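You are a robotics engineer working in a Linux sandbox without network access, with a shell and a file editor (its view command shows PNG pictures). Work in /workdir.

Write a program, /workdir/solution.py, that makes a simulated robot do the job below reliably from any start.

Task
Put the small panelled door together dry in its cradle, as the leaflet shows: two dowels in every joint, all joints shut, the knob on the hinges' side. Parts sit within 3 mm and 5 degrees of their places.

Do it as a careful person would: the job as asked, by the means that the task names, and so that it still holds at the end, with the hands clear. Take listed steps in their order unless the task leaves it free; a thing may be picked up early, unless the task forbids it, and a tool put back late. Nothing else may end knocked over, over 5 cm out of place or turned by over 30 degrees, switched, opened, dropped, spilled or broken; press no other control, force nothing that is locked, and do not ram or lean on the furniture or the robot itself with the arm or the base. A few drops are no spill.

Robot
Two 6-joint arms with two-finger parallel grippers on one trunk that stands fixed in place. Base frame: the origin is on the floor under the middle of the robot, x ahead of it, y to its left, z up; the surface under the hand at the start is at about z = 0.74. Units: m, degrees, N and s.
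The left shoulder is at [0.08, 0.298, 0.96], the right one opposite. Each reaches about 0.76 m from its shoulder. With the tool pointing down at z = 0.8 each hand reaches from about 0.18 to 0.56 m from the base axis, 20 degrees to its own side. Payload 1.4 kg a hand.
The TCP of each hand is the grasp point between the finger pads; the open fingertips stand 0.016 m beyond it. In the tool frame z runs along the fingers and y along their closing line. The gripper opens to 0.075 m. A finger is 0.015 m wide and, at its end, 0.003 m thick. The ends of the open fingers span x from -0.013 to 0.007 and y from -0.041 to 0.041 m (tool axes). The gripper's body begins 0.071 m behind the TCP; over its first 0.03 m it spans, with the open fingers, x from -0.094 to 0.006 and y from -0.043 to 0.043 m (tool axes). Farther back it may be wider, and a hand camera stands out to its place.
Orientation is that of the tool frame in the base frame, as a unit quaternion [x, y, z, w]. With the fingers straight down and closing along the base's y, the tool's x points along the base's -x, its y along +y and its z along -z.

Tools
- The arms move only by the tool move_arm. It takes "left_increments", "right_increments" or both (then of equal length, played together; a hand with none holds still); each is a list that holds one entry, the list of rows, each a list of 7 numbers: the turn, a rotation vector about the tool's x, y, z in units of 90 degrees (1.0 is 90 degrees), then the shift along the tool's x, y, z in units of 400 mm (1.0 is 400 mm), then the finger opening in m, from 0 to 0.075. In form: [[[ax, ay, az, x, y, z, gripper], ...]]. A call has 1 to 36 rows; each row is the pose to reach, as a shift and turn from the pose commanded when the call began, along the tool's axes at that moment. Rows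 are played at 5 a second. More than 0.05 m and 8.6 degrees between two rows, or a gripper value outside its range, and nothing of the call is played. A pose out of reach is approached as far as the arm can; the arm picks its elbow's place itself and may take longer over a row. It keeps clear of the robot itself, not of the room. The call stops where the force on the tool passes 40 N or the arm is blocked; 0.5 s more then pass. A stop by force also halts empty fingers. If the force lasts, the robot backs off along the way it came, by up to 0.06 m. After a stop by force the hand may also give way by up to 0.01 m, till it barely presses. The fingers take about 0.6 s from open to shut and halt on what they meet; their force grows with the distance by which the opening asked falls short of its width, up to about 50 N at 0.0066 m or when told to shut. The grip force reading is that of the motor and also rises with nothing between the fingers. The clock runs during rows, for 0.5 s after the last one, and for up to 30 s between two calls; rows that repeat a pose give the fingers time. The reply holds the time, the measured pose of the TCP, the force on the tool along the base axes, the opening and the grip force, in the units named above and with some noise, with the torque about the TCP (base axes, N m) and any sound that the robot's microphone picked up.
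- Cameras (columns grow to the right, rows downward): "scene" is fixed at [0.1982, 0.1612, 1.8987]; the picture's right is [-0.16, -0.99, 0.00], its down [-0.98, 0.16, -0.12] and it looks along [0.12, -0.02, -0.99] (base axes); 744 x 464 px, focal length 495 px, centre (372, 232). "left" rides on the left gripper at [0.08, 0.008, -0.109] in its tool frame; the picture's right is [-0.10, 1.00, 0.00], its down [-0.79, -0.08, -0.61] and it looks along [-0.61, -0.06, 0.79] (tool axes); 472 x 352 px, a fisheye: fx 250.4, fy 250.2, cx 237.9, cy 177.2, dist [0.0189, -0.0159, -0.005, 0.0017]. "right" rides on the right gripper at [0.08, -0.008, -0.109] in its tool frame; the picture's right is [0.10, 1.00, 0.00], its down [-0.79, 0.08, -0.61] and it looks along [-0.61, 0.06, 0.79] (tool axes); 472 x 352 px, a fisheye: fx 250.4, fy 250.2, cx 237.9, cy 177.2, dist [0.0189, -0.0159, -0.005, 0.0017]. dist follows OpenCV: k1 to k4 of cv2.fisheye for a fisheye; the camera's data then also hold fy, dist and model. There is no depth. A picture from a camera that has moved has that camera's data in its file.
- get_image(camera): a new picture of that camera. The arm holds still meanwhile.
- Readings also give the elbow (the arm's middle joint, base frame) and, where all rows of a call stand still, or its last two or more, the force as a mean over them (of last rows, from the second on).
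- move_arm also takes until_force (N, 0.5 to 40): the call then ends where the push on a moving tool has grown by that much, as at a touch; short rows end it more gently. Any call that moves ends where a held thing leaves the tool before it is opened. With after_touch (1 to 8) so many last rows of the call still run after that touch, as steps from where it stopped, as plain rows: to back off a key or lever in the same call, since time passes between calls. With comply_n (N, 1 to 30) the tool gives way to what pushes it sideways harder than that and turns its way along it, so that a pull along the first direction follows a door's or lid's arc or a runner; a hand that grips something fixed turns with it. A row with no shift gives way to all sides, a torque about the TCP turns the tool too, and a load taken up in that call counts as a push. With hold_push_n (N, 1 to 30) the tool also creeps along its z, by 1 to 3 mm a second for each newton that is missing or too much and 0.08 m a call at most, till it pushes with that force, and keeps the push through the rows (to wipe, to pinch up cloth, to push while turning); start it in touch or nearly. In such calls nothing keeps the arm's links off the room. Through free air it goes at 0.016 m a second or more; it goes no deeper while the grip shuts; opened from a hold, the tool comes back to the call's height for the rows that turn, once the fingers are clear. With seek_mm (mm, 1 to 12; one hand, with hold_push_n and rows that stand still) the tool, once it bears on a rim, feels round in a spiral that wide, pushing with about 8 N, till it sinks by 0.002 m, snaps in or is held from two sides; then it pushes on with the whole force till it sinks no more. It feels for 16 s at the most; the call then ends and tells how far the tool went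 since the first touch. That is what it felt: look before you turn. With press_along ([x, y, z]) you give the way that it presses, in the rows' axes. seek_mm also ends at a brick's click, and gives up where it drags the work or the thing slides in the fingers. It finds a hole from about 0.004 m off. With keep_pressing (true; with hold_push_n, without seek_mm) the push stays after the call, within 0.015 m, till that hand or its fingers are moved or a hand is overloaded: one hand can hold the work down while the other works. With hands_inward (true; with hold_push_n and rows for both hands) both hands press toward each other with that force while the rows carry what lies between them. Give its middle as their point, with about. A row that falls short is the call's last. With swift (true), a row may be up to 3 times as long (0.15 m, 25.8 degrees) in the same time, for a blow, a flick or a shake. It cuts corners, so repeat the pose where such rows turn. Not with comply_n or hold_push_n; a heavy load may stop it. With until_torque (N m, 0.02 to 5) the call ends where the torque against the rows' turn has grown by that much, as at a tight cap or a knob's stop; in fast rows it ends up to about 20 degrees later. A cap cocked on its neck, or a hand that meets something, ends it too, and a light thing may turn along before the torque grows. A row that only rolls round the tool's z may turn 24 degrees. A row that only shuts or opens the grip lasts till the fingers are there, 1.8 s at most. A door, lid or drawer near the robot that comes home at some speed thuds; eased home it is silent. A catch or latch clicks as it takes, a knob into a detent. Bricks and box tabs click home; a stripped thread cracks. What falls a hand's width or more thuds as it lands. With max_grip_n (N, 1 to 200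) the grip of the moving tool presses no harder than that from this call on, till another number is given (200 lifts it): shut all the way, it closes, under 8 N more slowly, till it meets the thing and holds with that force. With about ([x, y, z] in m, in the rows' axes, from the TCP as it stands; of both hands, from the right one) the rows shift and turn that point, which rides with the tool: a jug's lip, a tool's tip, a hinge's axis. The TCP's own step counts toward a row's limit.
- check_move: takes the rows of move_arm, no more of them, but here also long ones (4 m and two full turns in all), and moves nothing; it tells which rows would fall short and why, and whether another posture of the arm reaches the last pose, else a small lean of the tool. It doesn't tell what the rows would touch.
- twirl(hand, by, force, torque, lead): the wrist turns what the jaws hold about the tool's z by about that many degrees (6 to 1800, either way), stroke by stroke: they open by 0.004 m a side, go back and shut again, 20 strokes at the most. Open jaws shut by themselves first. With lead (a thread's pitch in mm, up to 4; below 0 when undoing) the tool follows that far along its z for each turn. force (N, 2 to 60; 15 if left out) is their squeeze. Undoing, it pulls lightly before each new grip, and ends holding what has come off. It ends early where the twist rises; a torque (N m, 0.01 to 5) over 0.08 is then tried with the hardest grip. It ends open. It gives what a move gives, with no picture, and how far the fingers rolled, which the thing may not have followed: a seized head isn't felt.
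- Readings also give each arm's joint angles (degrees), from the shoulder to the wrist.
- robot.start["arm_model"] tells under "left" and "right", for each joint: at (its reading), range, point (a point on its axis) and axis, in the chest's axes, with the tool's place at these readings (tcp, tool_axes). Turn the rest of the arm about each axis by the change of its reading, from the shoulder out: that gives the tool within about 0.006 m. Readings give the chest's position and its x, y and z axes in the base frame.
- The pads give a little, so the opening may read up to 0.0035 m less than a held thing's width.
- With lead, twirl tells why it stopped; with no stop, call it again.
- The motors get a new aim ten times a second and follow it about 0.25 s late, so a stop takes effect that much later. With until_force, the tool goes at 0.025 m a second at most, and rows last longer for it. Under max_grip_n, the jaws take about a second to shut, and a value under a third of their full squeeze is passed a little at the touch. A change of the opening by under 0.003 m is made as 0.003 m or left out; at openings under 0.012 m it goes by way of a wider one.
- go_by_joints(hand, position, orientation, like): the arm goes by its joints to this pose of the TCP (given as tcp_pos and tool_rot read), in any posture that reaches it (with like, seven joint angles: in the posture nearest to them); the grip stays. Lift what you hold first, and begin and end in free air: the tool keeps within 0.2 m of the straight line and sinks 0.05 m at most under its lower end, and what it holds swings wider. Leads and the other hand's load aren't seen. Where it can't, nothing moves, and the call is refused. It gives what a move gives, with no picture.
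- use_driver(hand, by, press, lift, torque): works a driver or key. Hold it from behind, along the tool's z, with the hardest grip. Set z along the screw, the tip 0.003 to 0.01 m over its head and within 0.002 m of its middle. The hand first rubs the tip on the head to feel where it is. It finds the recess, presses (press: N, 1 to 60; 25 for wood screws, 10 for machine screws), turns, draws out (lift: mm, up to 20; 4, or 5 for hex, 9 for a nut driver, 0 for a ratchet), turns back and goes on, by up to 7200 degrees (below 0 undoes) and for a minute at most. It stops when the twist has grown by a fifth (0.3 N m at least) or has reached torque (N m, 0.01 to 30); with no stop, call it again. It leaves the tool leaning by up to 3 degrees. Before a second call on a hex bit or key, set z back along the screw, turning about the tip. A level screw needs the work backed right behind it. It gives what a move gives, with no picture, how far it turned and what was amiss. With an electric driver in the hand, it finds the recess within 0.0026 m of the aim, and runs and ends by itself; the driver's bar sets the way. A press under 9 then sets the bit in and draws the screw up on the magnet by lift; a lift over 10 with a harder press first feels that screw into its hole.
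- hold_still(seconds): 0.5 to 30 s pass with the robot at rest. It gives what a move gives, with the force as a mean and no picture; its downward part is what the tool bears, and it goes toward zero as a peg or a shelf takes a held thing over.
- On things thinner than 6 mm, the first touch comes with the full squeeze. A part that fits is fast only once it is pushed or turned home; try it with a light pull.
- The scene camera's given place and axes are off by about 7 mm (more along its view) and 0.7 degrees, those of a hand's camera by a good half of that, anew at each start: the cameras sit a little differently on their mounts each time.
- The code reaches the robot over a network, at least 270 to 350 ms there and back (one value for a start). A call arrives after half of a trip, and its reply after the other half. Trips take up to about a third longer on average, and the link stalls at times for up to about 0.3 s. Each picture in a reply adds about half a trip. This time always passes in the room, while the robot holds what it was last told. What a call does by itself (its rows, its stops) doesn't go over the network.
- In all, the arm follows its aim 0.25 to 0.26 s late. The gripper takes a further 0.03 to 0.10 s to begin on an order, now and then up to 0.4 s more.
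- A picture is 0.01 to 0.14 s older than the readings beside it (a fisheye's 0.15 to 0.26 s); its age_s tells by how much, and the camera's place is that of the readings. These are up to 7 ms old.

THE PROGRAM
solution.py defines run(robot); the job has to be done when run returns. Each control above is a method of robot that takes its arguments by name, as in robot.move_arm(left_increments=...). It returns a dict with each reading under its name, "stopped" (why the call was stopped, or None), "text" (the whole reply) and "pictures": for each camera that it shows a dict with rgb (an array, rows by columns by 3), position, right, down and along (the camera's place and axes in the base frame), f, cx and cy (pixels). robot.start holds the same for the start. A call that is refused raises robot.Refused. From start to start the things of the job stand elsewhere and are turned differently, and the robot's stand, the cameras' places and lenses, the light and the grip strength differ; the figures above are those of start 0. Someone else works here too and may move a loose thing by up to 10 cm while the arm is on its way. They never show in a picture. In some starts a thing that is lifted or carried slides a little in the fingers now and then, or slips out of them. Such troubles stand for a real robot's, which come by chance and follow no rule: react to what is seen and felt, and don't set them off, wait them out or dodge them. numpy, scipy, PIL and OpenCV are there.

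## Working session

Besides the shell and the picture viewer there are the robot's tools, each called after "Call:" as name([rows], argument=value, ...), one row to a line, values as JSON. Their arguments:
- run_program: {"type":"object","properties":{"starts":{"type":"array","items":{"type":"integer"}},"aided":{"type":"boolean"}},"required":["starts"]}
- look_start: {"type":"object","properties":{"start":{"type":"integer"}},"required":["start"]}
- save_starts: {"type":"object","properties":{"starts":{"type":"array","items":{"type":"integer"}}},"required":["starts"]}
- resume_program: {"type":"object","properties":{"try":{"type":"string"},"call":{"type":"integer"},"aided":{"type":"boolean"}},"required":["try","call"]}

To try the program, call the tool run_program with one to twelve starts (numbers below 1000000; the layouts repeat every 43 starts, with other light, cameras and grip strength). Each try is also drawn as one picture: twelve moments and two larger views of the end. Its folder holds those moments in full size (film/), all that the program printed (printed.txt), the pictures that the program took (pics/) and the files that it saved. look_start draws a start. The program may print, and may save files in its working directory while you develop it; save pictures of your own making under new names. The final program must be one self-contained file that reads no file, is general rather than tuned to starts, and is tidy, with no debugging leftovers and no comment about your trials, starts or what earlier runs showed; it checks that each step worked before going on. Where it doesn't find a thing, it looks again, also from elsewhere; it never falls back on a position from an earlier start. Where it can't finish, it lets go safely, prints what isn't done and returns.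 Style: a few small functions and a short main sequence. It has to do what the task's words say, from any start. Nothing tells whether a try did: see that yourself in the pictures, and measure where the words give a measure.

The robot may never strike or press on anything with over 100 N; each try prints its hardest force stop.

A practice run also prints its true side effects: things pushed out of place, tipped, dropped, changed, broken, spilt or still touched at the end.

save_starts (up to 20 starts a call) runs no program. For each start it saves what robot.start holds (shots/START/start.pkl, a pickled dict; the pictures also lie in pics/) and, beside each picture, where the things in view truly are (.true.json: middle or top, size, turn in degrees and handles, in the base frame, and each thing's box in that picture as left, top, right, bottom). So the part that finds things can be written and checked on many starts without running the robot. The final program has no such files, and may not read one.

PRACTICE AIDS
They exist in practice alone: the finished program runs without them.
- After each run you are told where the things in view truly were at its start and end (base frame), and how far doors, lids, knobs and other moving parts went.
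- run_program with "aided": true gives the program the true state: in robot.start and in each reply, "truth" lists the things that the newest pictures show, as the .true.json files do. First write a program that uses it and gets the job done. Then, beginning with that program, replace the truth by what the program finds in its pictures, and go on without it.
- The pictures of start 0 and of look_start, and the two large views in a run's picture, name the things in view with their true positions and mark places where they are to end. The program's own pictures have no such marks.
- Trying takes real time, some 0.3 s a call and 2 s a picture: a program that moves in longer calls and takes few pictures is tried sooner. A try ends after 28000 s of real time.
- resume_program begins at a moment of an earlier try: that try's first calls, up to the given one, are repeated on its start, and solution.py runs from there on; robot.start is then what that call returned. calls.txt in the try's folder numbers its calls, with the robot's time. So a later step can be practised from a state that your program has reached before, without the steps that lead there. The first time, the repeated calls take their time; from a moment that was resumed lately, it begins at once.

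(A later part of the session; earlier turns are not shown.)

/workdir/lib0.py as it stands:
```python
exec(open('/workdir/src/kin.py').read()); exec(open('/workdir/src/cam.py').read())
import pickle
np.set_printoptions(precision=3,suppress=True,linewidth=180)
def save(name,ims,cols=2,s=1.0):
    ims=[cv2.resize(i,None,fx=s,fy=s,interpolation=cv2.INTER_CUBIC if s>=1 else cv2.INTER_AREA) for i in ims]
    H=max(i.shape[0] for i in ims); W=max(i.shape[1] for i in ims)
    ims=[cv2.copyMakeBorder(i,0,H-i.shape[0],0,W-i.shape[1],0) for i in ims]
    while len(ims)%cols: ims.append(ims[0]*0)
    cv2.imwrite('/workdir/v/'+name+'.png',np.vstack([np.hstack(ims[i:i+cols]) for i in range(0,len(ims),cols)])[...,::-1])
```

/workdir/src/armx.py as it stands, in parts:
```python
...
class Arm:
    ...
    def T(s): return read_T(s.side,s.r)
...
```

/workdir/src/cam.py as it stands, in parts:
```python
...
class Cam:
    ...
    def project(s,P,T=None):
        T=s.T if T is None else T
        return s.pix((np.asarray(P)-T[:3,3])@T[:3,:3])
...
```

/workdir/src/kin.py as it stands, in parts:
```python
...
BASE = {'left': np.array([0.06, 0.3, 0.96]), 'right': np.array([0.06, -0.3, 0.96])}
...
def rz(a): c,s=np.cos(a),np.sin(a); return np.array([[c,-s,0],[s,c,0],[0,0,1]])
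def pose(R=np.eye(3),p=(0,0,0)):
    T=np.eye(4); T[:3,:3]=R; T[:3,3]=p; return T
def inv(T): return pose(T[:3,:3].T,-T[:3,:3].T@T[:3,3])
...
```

View /workdir/v/a.png

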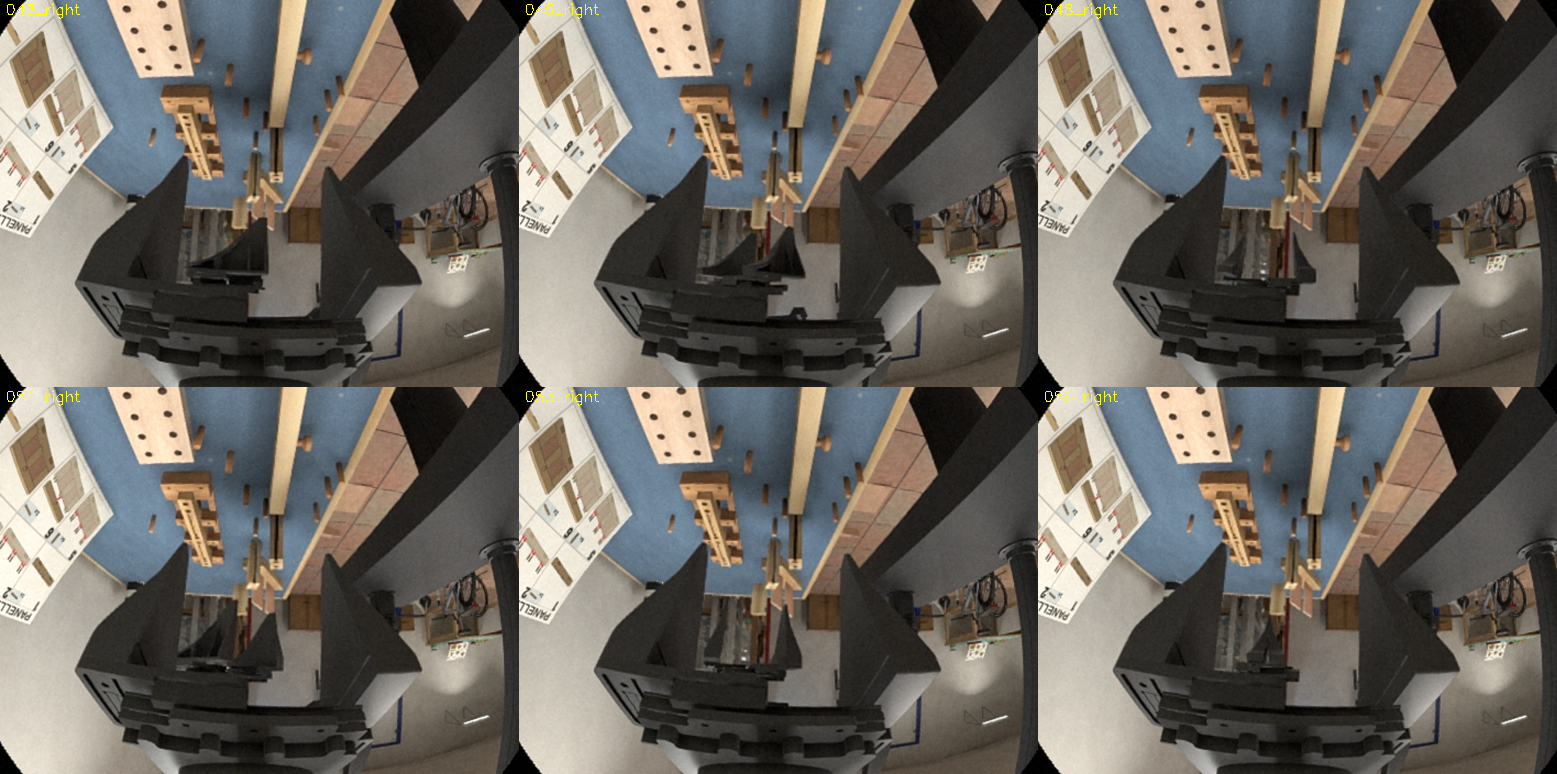

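```bash
cd /workdir; python3 - <<'EOF'
from lib0 import *
L=[e for e in pickle.load(open('runs/006_start0/log.pkl','rb')) if e['kind']=='pic' and e['cam']=='left']
med=np.median([e['pic']['rgb'] for e in L],0)
P='runs/005_start0/pics/'
ims=[med]+[cv2.imread(P+f)[...,::-1] for f in('021_left.png','019_left.png')]
out=[]
for im in ims:
    im=np.clip((im/130.)**0.7*255,0,255).astype(np.uint8)[135:330,85:405]
    im=cv2.resize(im,None,fx=4,fy=4,interpolation=cv2.INTER_CUBIC)
    for u in range(100,405,20): cv2.putText(im,str(u),(int((u-85+.5)*4)-12,12),0,0.4,(255,0,0),1); im[14:22,int((u-85+.5)*4)]=(255,0,0)
    for v in range(140,330,20): cv2.putText(im,str(v),(10,int((v-135+.5)*4)+4),0,0.4,(255,0,0),1); im[int((v-135+.5)*4),:8]=(255,0,0)
    out.append(im)
save('a',[out[0],out[2]],1)
EOF
```

```text
(no output)
```

View /workdir/v/a.png

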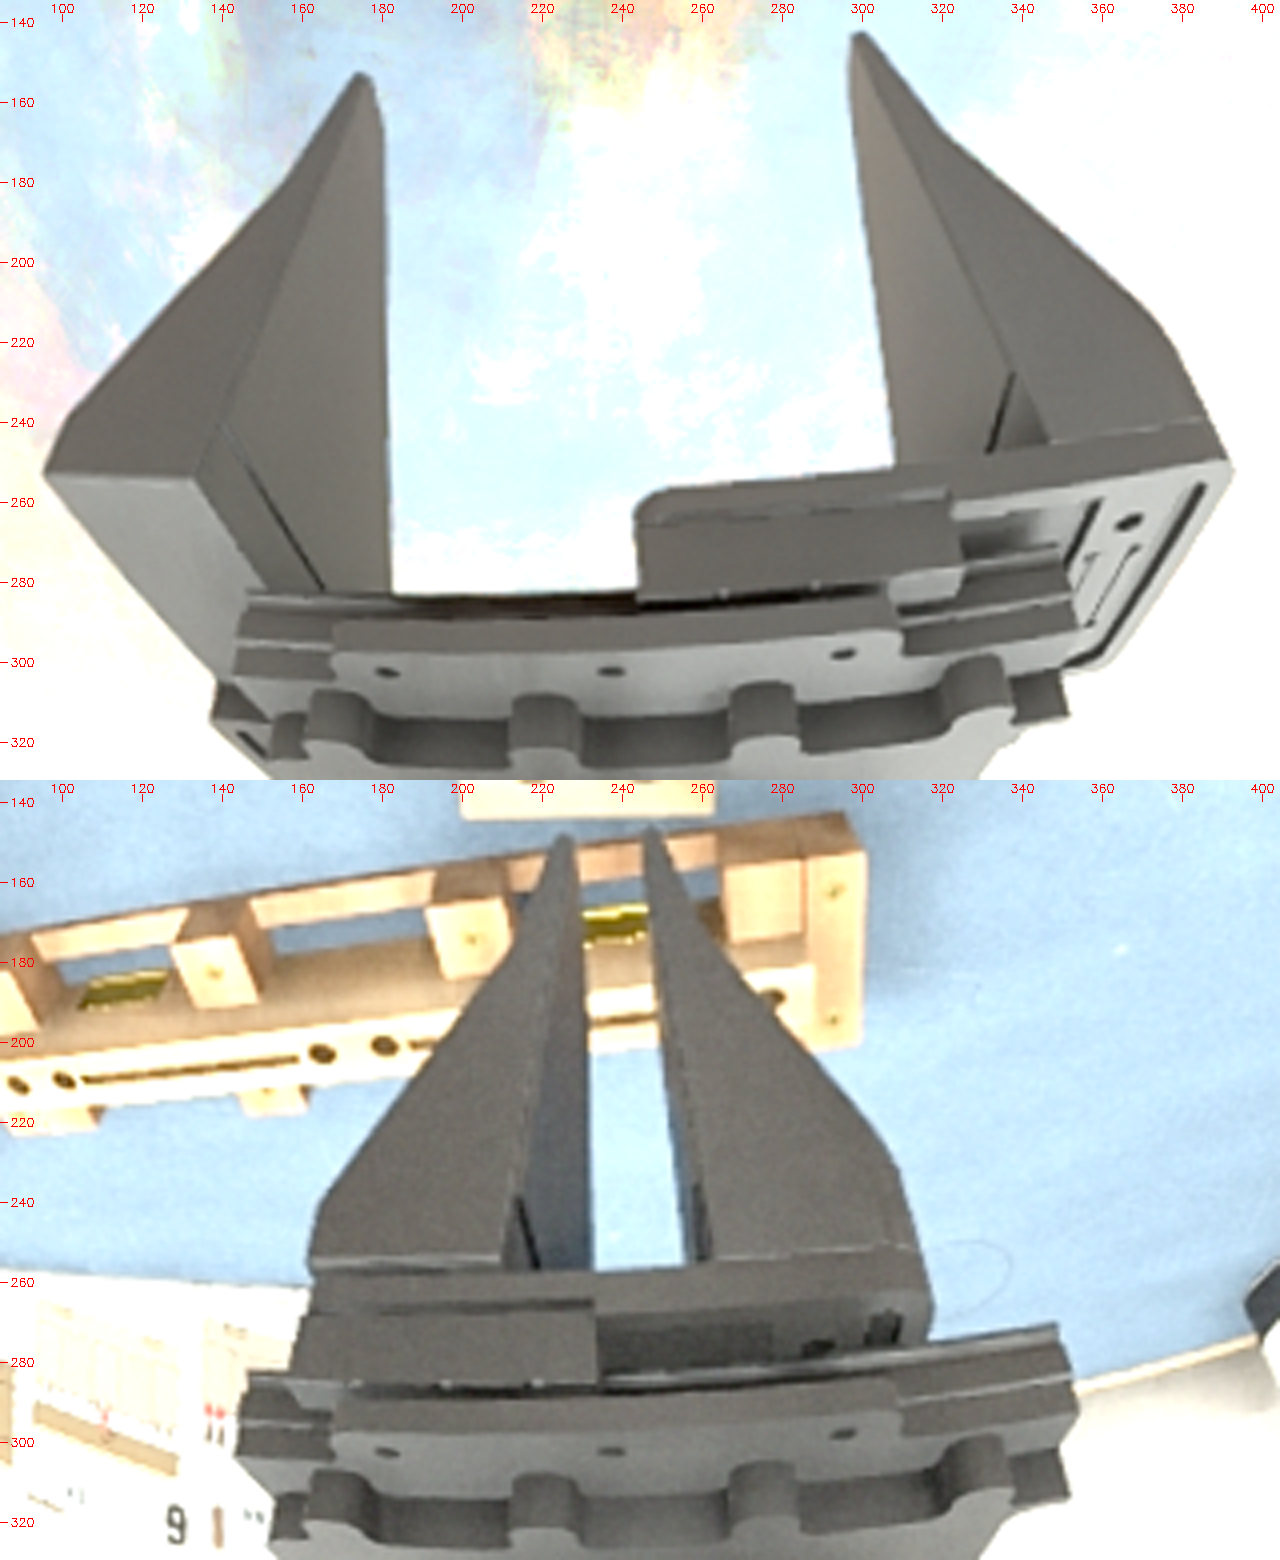

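```bash
cd /workdir; python3 - <<'EOF'
from lib0 import *
from scipy.optimize import least_squares
x0,MOUNT,X,P=pickle.load(open('runs/006_start0/cal.pkl','rb'))
C=Cam.__new__(Cam); C.__dict__=P[0]['C']
def small(x): return pose(Rot.from_rotvec(x[3:]).as_matrix(),x[:3])
for nm,M in (('nom',MOUNT['left']),('cal',MOUNT['left']@small(x0[15:21]))):
    print(nm,M[:3,3])
    for name,s,a,b in (('tipL',-1,(174.7,152.7),(225.3,148.0)),('tipR',1,(299.5,142.6),(247,146)),('rootoutL',-1,(95.5,252.5),(161.5,254.5)),('rootinL',-1,(133,253.5),(209.5,253.5)),('rootoutR',1,(385,239),(313,252)),('rootinR',1,(347,245),(263,254.5)),('kneeL',-1,(102,238),(165,239))):
        o=least_squares(lambda p:np.r_[C.project(p+[0,s*0.0375,0],M)-a,C.project(p+[0,s*0.005,0],M)-b],[0,0,0])
        print('  ',name,(o.x*1000).round(1),o.fun.round(1))
# tips across starts
for s in (0,43,86,1,2,3,4,5):
    d=pickle.load(open(f'shots/{s}/start.pkl','rb')); o=[]
    for side in BASE:
        im=d['pictures'][side]['rgb'].astype(float); m=(im.max(-1)<60).astype(np.uint8)
        n,lab=cv2.connectedComponents(cv2.morphologyEx(m,cv2.MORPH_OPEN,np.ones((2,2)))); m=lab==lab[340,236]
        for a,b in((150,215),(260,330)):
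            ys,xs=np.nonzero(m[:,a:b]); o.append((int(xs[ys==ys.min()].mean()+a),int(ys.min())))
    print(s,o)
EOF
```

```text
nom [ 0.08   0.008 -0.109]
   tipL [ 1.6 -2.3 23.3] [ 0.  0. -0. -0.]
   tipR [ 1.8  1.1 23. ] [-0.  -0.2  0.   0.2]
   rootoutL [  2.  -24.9 -54. ] [ 0.  -0.1 -0.   0.1]
   rootinL [  2.1  -5.3 -53.8] [-0.   0.1 -0.  -0.1]
   rootoutR [ -2.   24.7 -53.3] [ 0.2  1.3 -0.1 -1.2]
   rootinR [  2.5   4.9 -55.8] [ 0.   0.3 -0.  -0.3]
   kneeL [  1.  -25.6 -45. ] [-0.   0.4 -0.  -0.3]
cal [ 0.085  0.009 -0.119]
   tipL [ 6.4 -1.2 13.4] [ 0.   0.3 -0.  -0.3]
   tipR [ 6.1  2.2 12.8] [-0.  -0.5  0.   0.5]
   rootoutL [  7.3 -24.  -64. ] [-0.   0.4 -0.  -0.3]
   rootinL [  7.1  -4.6 -63.9] [-0.   0.6 -0.  -0.5]
   rootoutR [  2.   25.4 -63.5] [ 0.2  0.8 -0.1 -0.8]
   rootinR [  6.7   5.5 -66. ] [-0.  -0.2  0.   0.2]
   kneeL [  6.2 -24.7 -54.9] [-0.   0.8 -0.  -0.7]
0 [(175, 155), (300, 144), (182, 0), (277, 0)]
43 [(166, 148), (306, 135), (165, 148), (299, 158)]
86 [(167, 151), (299, 138), (163, 144), (292, 154)]
1 [(171, 157), (302, 146), (169, 149), (301, 160)]
2 [(173, 157), (302, 145), (170, 149), (304, 163)]
3 [(173, 159), (303, 148), (182, 0), (296, 0)]
4 [(173, 153), (304, 143), (182, 0), (294, 0)]
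5 [(168, 152), (297, 141), (185, 14), (305, 153)]
```

```bash
cd /workdir; cat > findcr.py <<'EOF'
from lib0 import *
def top_view(c,img,z,x0,y0,nx,ny,res):
    g=np.stack(np.broadcast_arrays(x0+np.arange(nx)[:,None]*res,y0+np.arange(ny)[None]*res,z),-1)
    uv=c.project(g).astype(np.float32); return cv2.remap(img,uv[...,0],uv[...,1],cv2.INTER_LINEAR)
def find(c):
    res=0.002; im=c.rgb.astype(np.float32)+8
    wood=np.clip(np.log(im[...,0]/im[...,2])*3,-1,1); lum=np.log(im[...,0]); lum=lum-cv2.GaussianBlur(lum,(0,0),2.5)
    A=top_view(c,wood,0.762,0.15,-0.35,330,480,res); B=top_view(c,lum,0.785,0.15,-0.35,330,480,res)
    best=(-1,)
    u=(np.arange(-100,101)*res); X,Y=np.meshgrid(u,u,indexing='ij')
    for a in np.radians(np.arange(-30,31,1.5)):
        x,y=abs(X*np.cos(a)+Y*np.sin(a)),abs(-X*np.sin(a)+Y*np.cos(a))
        ins=(x<0.038)&(y<0.171); out=(x<0.056)&(y<0.188)&((x>0.046)|(y>0.178))
        t1=(ins/ins.sum()-out/out.sum()).astype(np.float32)
        dark=(np.hypot(x,y-0.011)<0.005)|(np.hypot(x,abs(y-0.1255)-0.011)<0.005)|((x<0.003)&(abs(y-0.063)<0.043))
        br=(x<0.011)&(y<0.149)&~dark; t2=(br/br.sum()-dark/dark.sum()).astype(np.float32)
        S=cv2.filter2D(A,-1,t1)+2*cv2.filter2D(B,-1,t2)
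        i,j=np.unravel_index(S.argmax(),S.shape)
        if S[i,j]>best[0]: best=S[i,j],0.15+i*res,-0.35+j*res,a
    return best
if __name__=='__main__':
    st=[];hi=[];out=[]
    for s in range(43):
        c=Cam(pickle.load(open(f'shots/{s}/start.pkl','rb'))['pictures']['scene']); b=find(c); out.append(b)
        if b[0]>1.5:
            c.T=inv(pose(rz(b[3]),[b[1],b[2],0]))@c.T
            st.append(top_view(c,c.rgb,0.745,-0.4,-0.8,600,1000,0.0015)[::-1,::-1])
    print(' '.join('%d:(%.1f %.2f %.2f %.0f)'%(s,b[0],b[1],b[2],np.degrees(b[3])) for s,b in enumerate(out)))
    save('a',[np.median(st,0).astype(np.uint8)],1,1.4)
EOF
python3 findcr.py
```

```text
0:(1.8 0.51 0.22 0) 1:(2.9 0.50 0.17 0) 2:(2.2 0.38 0.08 0) 3:(2.3 0.55 0.07 0) 4:(1.5 0.16 0.61 0) 5:(2.5 0.49 0.18 0) 6:(1.7 0.44 0.12 0) 7:(1.9 0.49 0.08 0) 8:(2.6 0.40 0.13 0) 9:(1.6 0.55 0.17 0) 10:(1.6 0.15 0.61 0) 11:(1.5 0.24 -0.02 2) 12:(2.3 0.44 0.11 0) 13:(1.5 0.49 0.06 0) 14:(2.2 0.49 0.07 0) 15:(2.2 0.45 0.12 0) 16:(1.6 0.23 -0.04 0) 17:(2.6 0.41 0.07 0) 18:(2.4 0.50 0.06 0) 19:(2.5 0.38 0.02 0) 20:(1.4 0.39 0.10 0) 21:(2.0 0.39 0.05 2) 22:(1.6 0.21 0.14 0) 23:(2.1 0.50 0.11 0) 24:(1.5 0.43 -0.15 2) 25:(2.4 0.45 0.09 0) 26:(2.2 0.55 0.12 0) 27:(2.7 0.49 0.16 0) 28:(1.4 0.50 0.18 0) 29:(1.3 0.45 0.04 0) 30:(1.9 0.39 0.16 0) 31:(1.2 0.45 0.13 0) 32:(2.4 0.55 -0.09 0) 33:(1.5 0.15 0.59 0) 34:(1.7 0.39 0.14 0) 35:(1.3 0.38 0.06 0) 36:(2.4 0.56 0.13 0) 37:(1.5 0.24 -0.25 -2) 38:(2.8 0.55 0.12 -2) 39:(1.8 0.45 0.05 0) 40:(2.1 0.49 -0.02 0) 41:(1.3 0.41 0.02 0) 42:(2.4 0.40 0.01 0)
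```

View /workdir/v/a.png

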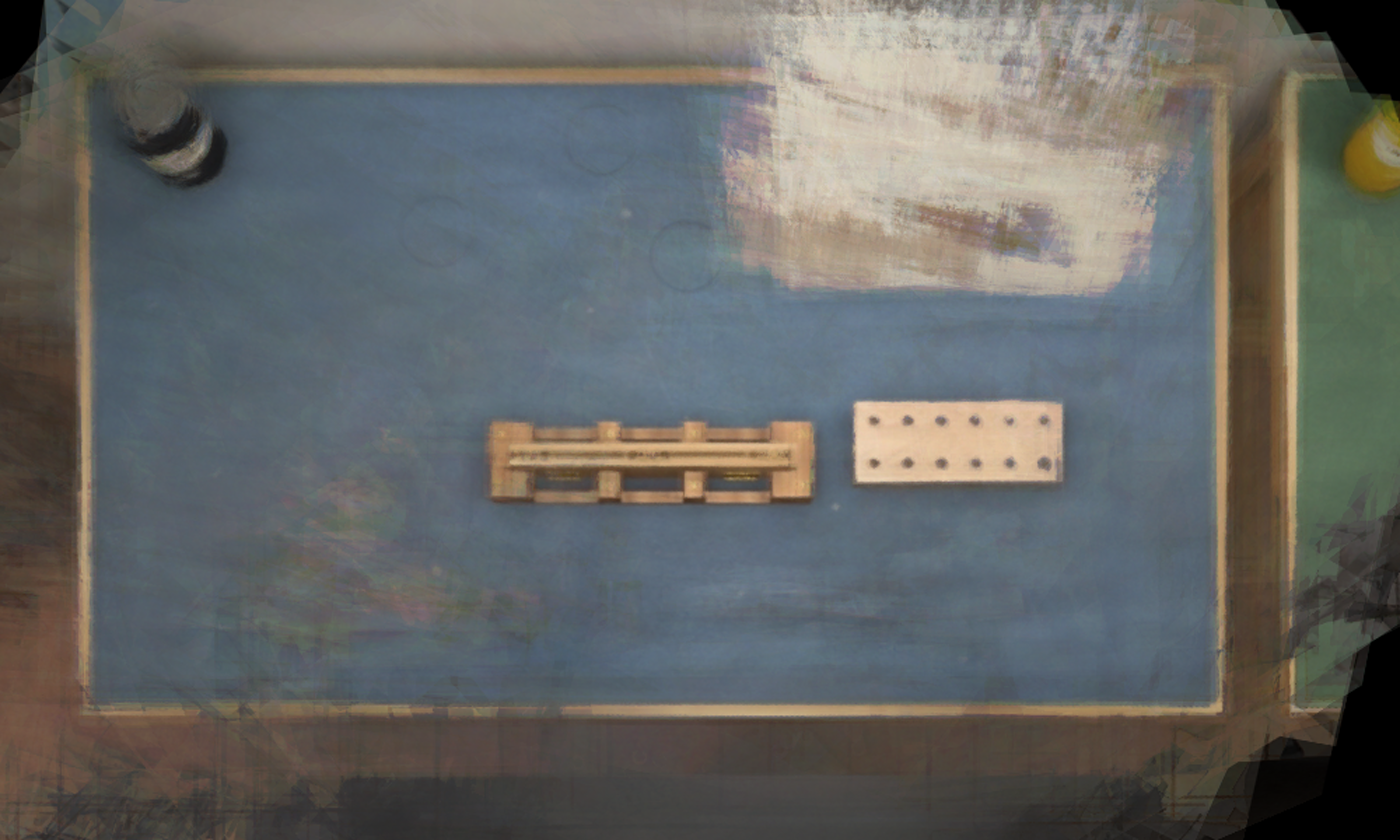

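```bash
cd /workdir
cat > src/shape.py <<'EOF'
from scipy.spatial import ConvexHull
def line(a,b,step=0.004):
    "Samples of a straight edge: rows of point and direction."
    a,b=np.array(a,float),np.array(b,float); L=np.linalg.norm(b-a); n=max(1,round(L/step))
    return np.c_[a+(b-a)*(np.arange(n)[:,None]+0.5)/n,np.tile((b-a)/L,(n,1))]
def loop(pts,step=0.004): return np.vstack([line(a,b,step) for a,b in zip(pts,[*pts[1:],pts[0]])])
def rect(x0,x1,y0,y1,z,step=0.004): return loop([(x0,y0,z),(x1,y0,z),(x1,y1,z),(x0,y1,z)],step)
def ring(x,y,z,r,n=14):
    a=(np.arange(n)+0.5)*2*np.pi/n
    return np.c_[x+r*np.cos(a),y+r*np.sin(a),z+0*a,-np.sin(a),np.cos(a),0*a]
def frame(x0,x1,y0,y1,z0,z1,step=0.004):
    return np.vstack([rect(x0,x1,y0,y1,z0,step),rect(x0,x1,y0,y1,z1,step)]+[line((x,y,z0),(x,y,z1),step) for x in(x0,x1) for y in(y0,y1)])
def hull(pts):
    "A convex solid as twelve planes."
    E=np.unique(ConvexHull(np.array(pts,float)).equations.round(6),axis=0)
    assert len(E)<=12,len(E)
    return np.resize(E,(12,4))
def block(x0,x1,y0,y1,z0,z1):
    return np.resize([[-1,0,0,x0],[1,0,0,-x1],[0,-1,0,y0],[0,1,0,-y1],[0,0,-1,z0],[0,0,1,-z1]],(12,4))
def rod(r,z0,z1):
    a=np.arange(10)*np.pi/5
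    return np.vstack([np.c_[np.cos(a),np.sin(a),0*a,0*a-r],[[0,0,-1,z0],[0,0,1,-z1]]])
def carry(T,P): return P@T[:3,:3].T+T[:3,3]
def carry_solids(T,S): return S@inv(T)
def depth_in(S,P):
    "Distance of each point from the nearest solid (negative inside)."
    return (S[...,:3]@P.T+S[...,3:]).max(1).min(0)
def hidden(eye,P,S,grow):
    "Which points lie behind the solids, grown by that much?"
    out=np.zeros(len(P),bool); V=(P-eye).T
    for s in S:
        d=(s[:,:3]@eye+s[:,3]-grow)[:,None]; v=s[:,:3]@V
        t=-d/np.where(abs(v)<1e-12,1e-12,v)
        out|=np.where(v<0,t,0).max(0).clip(0)<np.where(v<0,1,t).min(0).clip(None,1)
    return out
def twist(x): return pose(Rot.from_rotvec(x[3:]).as_matrix(),x[:3])
def untwist(T): return np.r_[T[:3,3],Rot.from_matrix(T[:3,:3]).as_rotvec()]
def tones(rgb):
    g=np.sqrt(cv2.GaussianBlur(rgb.astype(np.float32),(0,0),0.6)+4)
    return np.dstack([g.mean(-1),1.3*(g[...,0]-g[...,2])])
def in_picture(cam,uv):
    h,w=cam.rgb.shape[:2]
    return (uv[:,0]>5)&(uv[:,0]<w-6)&(uv[:,1]>5)&(uv[:,1]<h-6)&((cam.k is None)|(np.linalg.norm(uv-cam.c,axis=1)<255))
def find_edges(cam,P,D,reach):
    "For edge samples: their normals in the picture, the offset of the nearest strong edge, and its strength."
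    if not hasattr(cam,'tones'): cam.tones=tones(cam.rgb)
    uv=cam.project(P); t=cam.project(P+D*1e-4)-uv; t/=np.linalg.norm(t,axis=1)[:,None]+1e-12
    n=t[:,::-1]*[1,-1]; s=np.arange(-reach-1,reach+1.01,0.5)
    prof=0
    for k in(-1,0,1):
        at=(uv[:,None]+k*t[:,None]+s[:,None]*n[:,None]).astype(np.float32)
        prof=prof+cv2.remap(cam.tones,at[...,0],at[...,1],cv2.INTER_CUBIC,borderMode=cv2.BORDER_REPLICATE)/3
    g=np.linalg.norm(prof[:,2:]-prof[:,:-2],axis=-1); a,b,c=g[:,:-2],g[:,1:-1],g[:,2:]; s=s[2:-2]
    k=(((b>=a)&(b>c))*np.minimum(b,1.5+0.2*b)*np.exp(-1.5*(s/reach)**2)).argmax(1); i=np.arange(len(P))
    a,b,c=a[i,k],b[i,k],c[i,k]; peak=(b>=a)&(b>c)
    return uv,n,s[k]+0.25*peak*(a-c)/np.minimum(a-2*b+c,-1e-6),b*peak
EOF
cat > dims.py <<'EOF'
from lib0 import *
exec(open('src/shape.py').read())
from scipy.optimize import least_squares
import sys
D0=dict(cx=0.040,cy=0.173,ey=0.1515,by=0.128,bx=0.0135,h=0.030,m0=0.0335,m1=0.0585,sx=0.028,sh=0.006,hr=0.0054,hp=0.1255,gw=0.0033,g0=0.0195,g1=0.106,sw=0.012,sl=0.15,
  rx0=-0.022,rx1=0.064,ry0=-0.437,ry1=-0.215,rh=0.0215,rcx=0.021,rcy=-0.3258,rr=0.0055,tx0=-0.267,tx1=0.428,ty0=-0.615,ty1=0.617,rim=0.014,tz=0.0,ha=0.011)
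def bench(d):
    g=type('G',(),d); E=[];S=[]
    def add(*b,e=True):
        S.append(block(*b))
    def L(a,b,n): 
        E.append(line(a,b,np.linalg.norm(np.subtract(a,b))/n))
    def R(x0,x1,y0,y1,z,nx,ny):
        for x in(x0,x1): L((x,y0,z),(x,y1,z),ny)
        for y in(y0,y1): L((x0,y,z),(x1,y,z),nx)
    add(-g.sw,g.sw,-g.sl,g.sl,0,0.045); R(-g.sw,g.sw,-g.sl,g.sl,0.045,4,50)
    for y in(-g.hp,0,g.hp):
        for s in(-1,1): E.append(ring(0,y+s*g.ha,0.045,g.hr))
    for s in(-1,1):
        R(-g.gw,g.gw,s*g.g0,s*g.g1,0.045,1,12)
        add(-g.cx,g.cx,*sorted((s*g.ey,s*g.cy)),0,g.h)
        for z in(0,g.h): L((-g.cx,s*g.cy,z),(g.cx,s*g.cy,z),14)
        for t in(-1,1):
            X=sorted((t*g.bx,t*g.cx))
            add(*X,*sorted((s*g.by,s*g.ey)),0,g.h); add(*X,*sorted((s*g.m0,s*g.m1)),0,g.h)
            L((t*g.cx,s*g.by,g.h),(t*g.cx,s*g.cy,g.h),8); L((t*g.cx,s*g.m0,g.h),(t*g.cx,s*g.m1,g.h),4)
            for y in(g.by,g.m0,g.m1):
                L((t*g.bx,s*y,g.h),(t*g.cx,s*y,g.h),4); L((t*g.cx,s*y,g.sh),(t*g.cx,s*y,g.h),4)
            L((t*g.cx,s*g.cy,0),(t*g.cx,s*g.cy,g.h),5)
            L((t*g.sx,s*g.m1,g.sh),(t*g.sx,s*g.by,g.sh),10); L((t*g.cx,s*g.m1,g.sh),(t*g.cx,s*g.by,g.sh),10)
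        add(*sorted((s*g.sx,s*g.cx)),-g.cy,g.cy,0,g.sh)
        for x in (g.sx,g.cx): L((s*x,-g.m0,g.sh),(s*x,g.m0,g.sh),10)
    add(g.rx0,g.rx1,g.ry0,g.ry1,0,g.rh); R(g.rx0,g.rx1,g.ry0,g.ry1,g.rh,12,30)
    for i in(-1,1):
        for j in range(6): E.append(ring(g.rcx+i*0.0225,g.rcy+(j-2.5)*0.036,g.rh,g.rr,10))
    R(g.tx0+g.rim,g.tx1-g.rim,g.ty0+g.rim,g.ty1-g.rim,g.tz,30,60)
    return np.vstack(E),np.array(S)
def load(run):
    x0,MOUNT,X,P=pickle.load(open(run+'/cal.pkl','rb'))
    L=[e for e in pickle.load(open(run+'/log.pkl','rb')) if e['kind']=='pic' and e['cam']!='scene']
    CR=pose(rz(0),[0.4865,0.2225,0.74]); out=[]
    for l,e in zip(L,P):
        if len(e['m'][0])<9: continue
        c=Cam(l['pic'],e['T']); c.q=e['q']; c.side=e['side']; c.dq=e['dq']; c.nom=e['C']['T']
        # PnP on the holes
        Xb=np.array([(0.021+0.0225-0.045*i,-0.3258+(j-2.5)*0.036,0.0215) for i in range(2) for j in range(6)]+[(0,v,0.045) for v in(-.1365,-.1145,-.011,.011,.1145,.1365)])
        k=e['m'][0]<18; T=inv(CR)@c.T
        c.T=T@twist(least_squares(lambda x:np.r_[(c.project(Xb[e['m'][0][k]],T@twist(x))-e['S'][e['m'][1][k],:2]).ravel(),x[:3]*50,x[3:]*30],np.zeros(6),loss='soft_l1').x)
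        g=(c.rgb.max(-1)<62).astype(np.uint8); g=cv2.morphologyEx(g,cv2.MORPH_OPEN,np.ones((3,3))); n,lab=cv2.connectedComponents(g)
        ids=[i for i in np.unique(lab[200:,100:380]) if i and (lab==i).sum()>600]
        c.mask=cv2.dilate(np.isin(lab,ids).astype(np.uint8),np.ones((7,7)))
        out.append(c)
    return out
if __name__=='__main__':
    cams=load('runs/006_start0')[::2]+load('runs/006_start43')[1::2]
    keys=list(D0); d=dict(D0)
    for it,reach in enumerate((4,3,3,2,2,2,1.5,1.5)):
        E,S=bench(d); dE=[(bench({**d,k:d[k]+1e-5})[0][:,:3]-E[:,:3])/1e-5 for k in keys]
        H=np.eye(len(keys))*1e4; b=np.zeros(len(keys)); allr=[]; keep=[]
        for c in cams:
            uv=c.project(E[:,:3]); v=in_picture(c,uv)&~hidden(c.T[:3,3],E[:,:3],S,-0.0003)
            v[v]=c.mask[uv[v,1].astype(int),uv[v,0].astype(int)]==0
            P=E[v,:3]; uv,n,r,w=find_edges(c,P,E[v,3:],reach)
            G=np.stack([((c.project(P+e*1e-5)-uv)*n).sum(1)/1e-5 for e in np.eye(3)],1)
            Jc=np.stack([((c.project(P,c.T@twist(e*1e-5))-uv)*n).sum(1)/1e-5 for e in np.eye(6)],1)
            Jd=np.stack([(G*x[v]).sum(1) for x in dE],1)
            W=np.clip(w-0.3,0,1)/(1+(r/(0.25*reach))**2)
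            A=Jc.T@(W[:,None]*Jc)+np.diag([1e4]*3+[1e3]*3); B=Jc.T@(W[:,None]*Jd); bc=Jc.T@(W*r)
            H+=Jd.T@(W[:,None]*Jd)-B.T@np.linalg.solve(A,B); b+=Jd.T@(W*r)-B.T@np.linalg.solve(A,bc)
            keep.append((A,B,bc)); allr+=list(r[w>0.5])
        for k in('hp','sl'): H[keys.index(k),keys.index(k)]+=1e12 if k=='sl' else 0
        x=np.linalg.solve(H,b)*(it>0)
        for k,v in zip(keys,x): d[k]+=v
        for c,(A,B,bc) in zip(cams,keep): c.T=c.T@twist(np.linalg.solve(A,bc-B@x))
        print(reach,np.median(np.abs(allr)).round(3),end='; ')
    print({k:round(float(v)*1000,1) for k,v in d.items()})
    ims=[]
    for c in cams[:1]+cams[4:5]+cams[20:21]+cams[-3:-2]:
        im=cv2.resize(c.rgb,None,fx=2,fy=2,interpolation=cv2.INTER_CUBIC); uv=c.project(E[:,:3]); v=in_picture(c,uv)&~hidden(c.T[:3,3],E[:,:3],S,-0.0003)
        for u in uv[v]: cv2.circle(im,tuple(((u*2+0.5)*16).astype(int)),12,(255,0,0),-1,shift=4)
        ims.append(im[:500])
    save('a',ims,2,0.85)
EOF
time python3 dims.py
```

```text
4 0.483; 3 0.417; 3 0.169; 2 0.16; 2 0.157; 2 0.157; 1.5 0.155; 1.5 0.153; {'cx': 40.4, 'cy': 170.2, 'ey': 151.5, 'by': 125.9, 'bx': 13.5, 'h': 28.2, 'm0': 32.8, 'm1': 57.2, 'sx': 27.5, 'sh': 5.8, 'hr': 4.3, 'hp': 125.0, 'gw': 2.7, 'g0': 19.3, 'g1': 105.6, 'sw': 12.3, 'sl': 150.0, 'rx0': -23.1, 'rx1': 63.9, 'ry0': -435.7, 'ry1': -214.7, 'rh': 21.8, 'rcx': 19.7, 'rcy': -325.1, 'rr': 4.8, 'tx0': -267.6, 'tx1': 427.5, 'ty0': -618.2, 'ty1': 614.5, 'rim': 13.2, 'tz': -0.9, 'ha': 11.0}
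real	0m4.018s
user	0m3.953s
sys	0m0.292s
```

View /workdir/v/a.png

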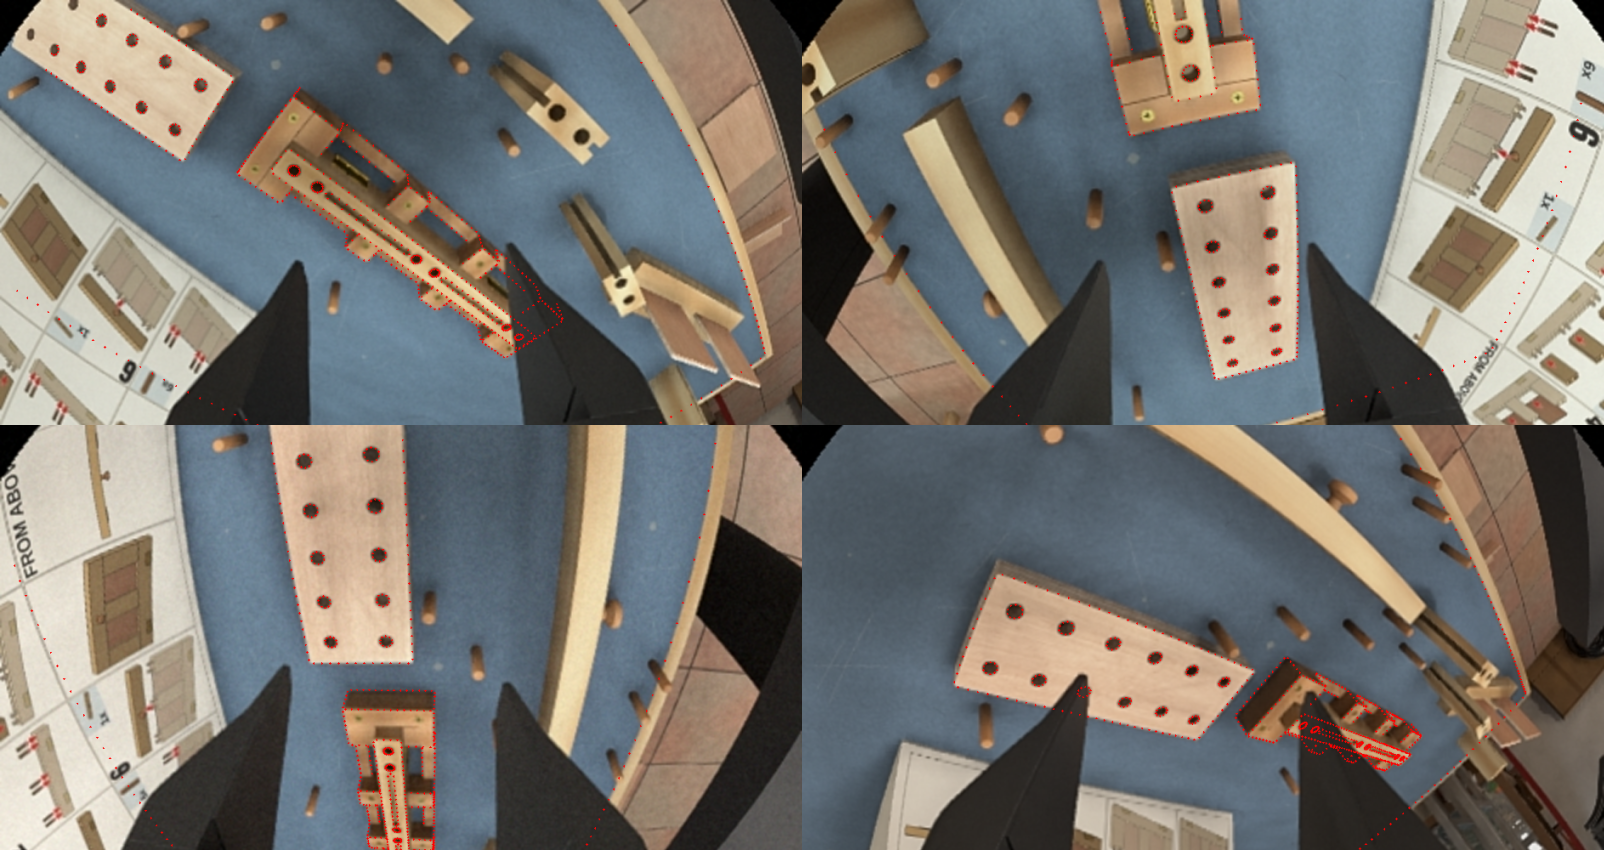

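```bash
cd /workdir; python3 - <<'EOF'
import re
s=open('src/shape.py').read()
s=s.replace("""    g=np.sqrt(cv2.GaussianBlur(rgb.astype(np.float32),(0,0),0.6)+4)
    return np.dstack([g.mean(-1),1.3*(g[...,0]-g[...,2])])""","""    g=cv2.GaussianBlur((rgb.astype(np.float32)/255+0.02)**GAMMA,(0,0),0.6)
    return np.dstack([g.mean(-1),1.3*(g[...,0]-g[...,2])])""")
s=s.replace("g=np.linalg.norm(prof[:,2:]-prof[:,:-2],axis=-1);","g=np.linalg.norm(prof[:,2:]-prof[:,:-2],axis=-1)*(8/GAMMA)/prof[...,0].mean(1,keepdims=True).clip(1e-3)**(1-0.5/GAMMA);")
s="import os\nGAMMA=float(os.environ.get('G',1.5))\n"+s
open('src/shape.py','w').write(s)
EOF
for g in 1 1.5 2.2; do G=$g python3 dims.py | sed 's/.*2 0\./0./'; done
```

```text
0.123; 1.5 0.122; 1.5 0.122; {'cx': 40.1, 'cy': 170.1, 'ey': 151.5, 'by': 126.1, 'bx': 13.5, 'h': 28.2, 'm0': 33.0, 'm1': 57.1, 'sx': 27.9, 'sh': 5.9, 'hr': 4.7, 'hp': 125.1, 'gw': 2.9, 'g0': 19.2, 'g1': 105.8, 'sw': 12.1, 'sl': 150.0, 'rx0': -23.0, 'rx1': 63.6, 'ry0': -435.6, 'ry1': -215.1, 'rh': 21.8, 'rcx': 19.7, 'rcy': -325.2, 'rr': 5.1, 'tx0': -267.7, 'tx1': 427.6, 'ty0': -618.3, 'ty1': 614.5, 'rim': 13.0, 'tz': -0.6, 'ha': 11.0}
0.109; 1.5 0.108; 1.5 0.107; {'cx': 40.0, 'cy': 170.1, 'ey': 151.5, 'by': 126.3, 'bx': 13.5, 'h': 28.2, 'm0': 33.1, 'm1': 57.1, 'sx': 28.2, 'sh': 6.0, 'hr': 4.8, 'hp': 125.2, 'gw': 3.0, 'g0': 19.2, 'g1': 105.9, 'sw': 12.0, 'sl': 150.0, 'rx0': -22.9, 'rx1': 63.3, 'ry0': -435.4, 'ry1': -215.3, 'rh': 21.9, 'rcx': 19.7, 'rcy': -325.3, 'rr': 5.3, 'tx0': -267.7, 'tx1': 427.9, 'ty0': -618.3, 'ty1': 614.4, 'rim': 12.8, 'tz': -0.3, 'ha': 11.0}
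0.108; 1.5 0.107; 1.5 0.106; {'cx': 39.9, 'cy': 170.2, 'ey': 151.5, 'by': 126.4, 'bx': 13.5, 'h': 28.3, 'm0': 33.3, 'm1': 57.0, 'sx': 28.4, 'sh': 6.1, 'hr': 5.1, 'hp': 125.2, 'gw': 3.1, 'g0': 19.2, 'g1': 106.1, 'sw': 11.9, 'sl': 150.0, 'rx0': -22.8, 'rx1': 63.0, 'ry0': -435.3, 'ry1': -215.6, 'rh': 22.0, 'rcx': 19.7, 'rcy': -325.3, 'rr': 5.5, 'tx0': -267.6, 'tx1': 428.2, 'ty0': -618.2, 'ty1': 614.4, 'rim': 12.6, 'tz': -0.0, 'ha': 11.0}
```

```bash
cd /workdir
python3 - <<'EOF'
from lib0 import *
exec(open('src/shape.py').read())
x0,MOUNT,X,P=pickle.load(open('runs/006_start0/cal.pkl','rb'))
C=Cam.__new__(Cam); C.__dict__=P[0]['C']
M=MOUNT['left']@twist(x0[15:21])
L=[e for e in pickle.load(open('runs/006_start0/log.pkl','rb')) if e['kind']=='pic' and e['cam']=='left']
med=np.median([e['pic']['rgb'] for e in L],0)
D='runs/005_start0/pics/'
ims={0.075:med,0.04:cv2.imread(D+'021_left.png')[...,::-1],0.01:cv2.imread(D+'019_left.png')[...,::-1]}
e=M[:3,3]; print(e)
ks=np.linspace(-0.9,0.9,3601)
for z in (0.0125,0.011,0.008,0.004,0,-0.005,-0.01,-0.015,-0.02,-0.03,-0.04,-0.05,-0.058):
    d=np.array([0.0065,0,z])-[e[0],0,e[2]]; rho0=np.linalg.norm(d); d/=rho0
    K=[]
    for g,im in ims.items():
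        uv=C.project(e+d+ks[:,None]*[0,1,0],M).astype(np.float32)
        v=cv2.remap(im.astype(np.float32).max(-1),uv[:,:1],uv[:,1:],cv2.INTER_LINEAR)[:,0]
        row=[]
        for s in(-1,1):
            k0=(s*(g/2+0.001+(0.016-z)*0.13)-e[1])/rho0; i=np.argmin(abs(ks-k0)); i=i-10+v[i-10:i+10].argmin()
            a=i
            while a>0 and v[a]<88: a-=1
            b=i
            while b<3600 and v[b]<88: b+=1
            row+=[ks[a],ks[b]]
        K.append(row)
    K=np.array(K); G=np.array(list(ims))
    out='z%5.1f'%(z*1000)
    out+=' outer y at front: '+str([((K[i,3]-K[i,0])*rho0/2*1000-G[i]*500).round(1) for i in range(3)]).replace('np.float64','')+' mid %.1f'%(((K[0,3]+K[0,0])*rho0/2+e[1])*1000)
    w=(K[:,2]-K[:,1]); rho=(G[0]-G[2])/(w[0]-w[2]); p=e+d*rho
    out+=' | inner x %.1f z %.1f y %.1f'%(p[0]*1000,p[2]*1000,(w[0]*rho-G[0])*500)
    print(out)
EOF
```

```text
[ 0.085  0.009 -0.119]
z 12.5 outer y at front: [(2.4), (2.0), (19.9)] mid -0.2 | inner x 44.6 z -51.6 y -17.8
z 11.0 outer y at front: [(3.0), (3.2), (20.0)] mid 0.0 | inner x 43.8 z -51.1 y -18.0
z  8.0 outer y at front: [(3.7), (3.6), (16.0)] mid 0.1 | inner x 40.2 z -46.8 y -16.9
z  4.0 outer y at front: [(4.3), (4.3), (4.4)] mid 0.1 | inner x 1.1 z 12.6 y -0.1
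z  0.0 outer y at front: [(5.1), (5.0), (5.3)] mid 0.0 | inner x -1.4 z 12.1 y -0.2
z -5.0 outer y at front: [(6.0), (5.9), (10.2)] mid 0.0 | inner x 31.6 z -41.7 y -15.3
z-10.0 outer y at front: [(6.9), (6.8), (9.5)] mid 0.0 | inner x -0.8 z 0.2 y -2.6
z-15.0 outer y at front: [(8.1), (8.1), (9.3)] mid -0.2 | inner x -5.5 z 1.0 y -1.7
z-20.0 outer y at front: [(10.0), (12.0), (10.3)] mid -0.2 | inner x -11.3 z 2.6 y -0.3
z-30.0 outer y at front: [(14.0), (13.9), (15.0)] mid 0.0 | inner x -17.7 z -2.4 y 0.1
z-40.0 outer y at front: [(18.4), (18.6), (18.4)] mid -0.2 | inner x -23.7 z -9.5 y 0.5
z-50.0 outer y at front: [(22.5), (22.5), (22.5)] mid -0.3 | inner x -31.4 z -16.5 y 1.2
z-58.0 outer y at front: [(24.4), (24.6), (24.8)] mid -1.0 | inner x -37.3 z -23.7 y 1.5
```

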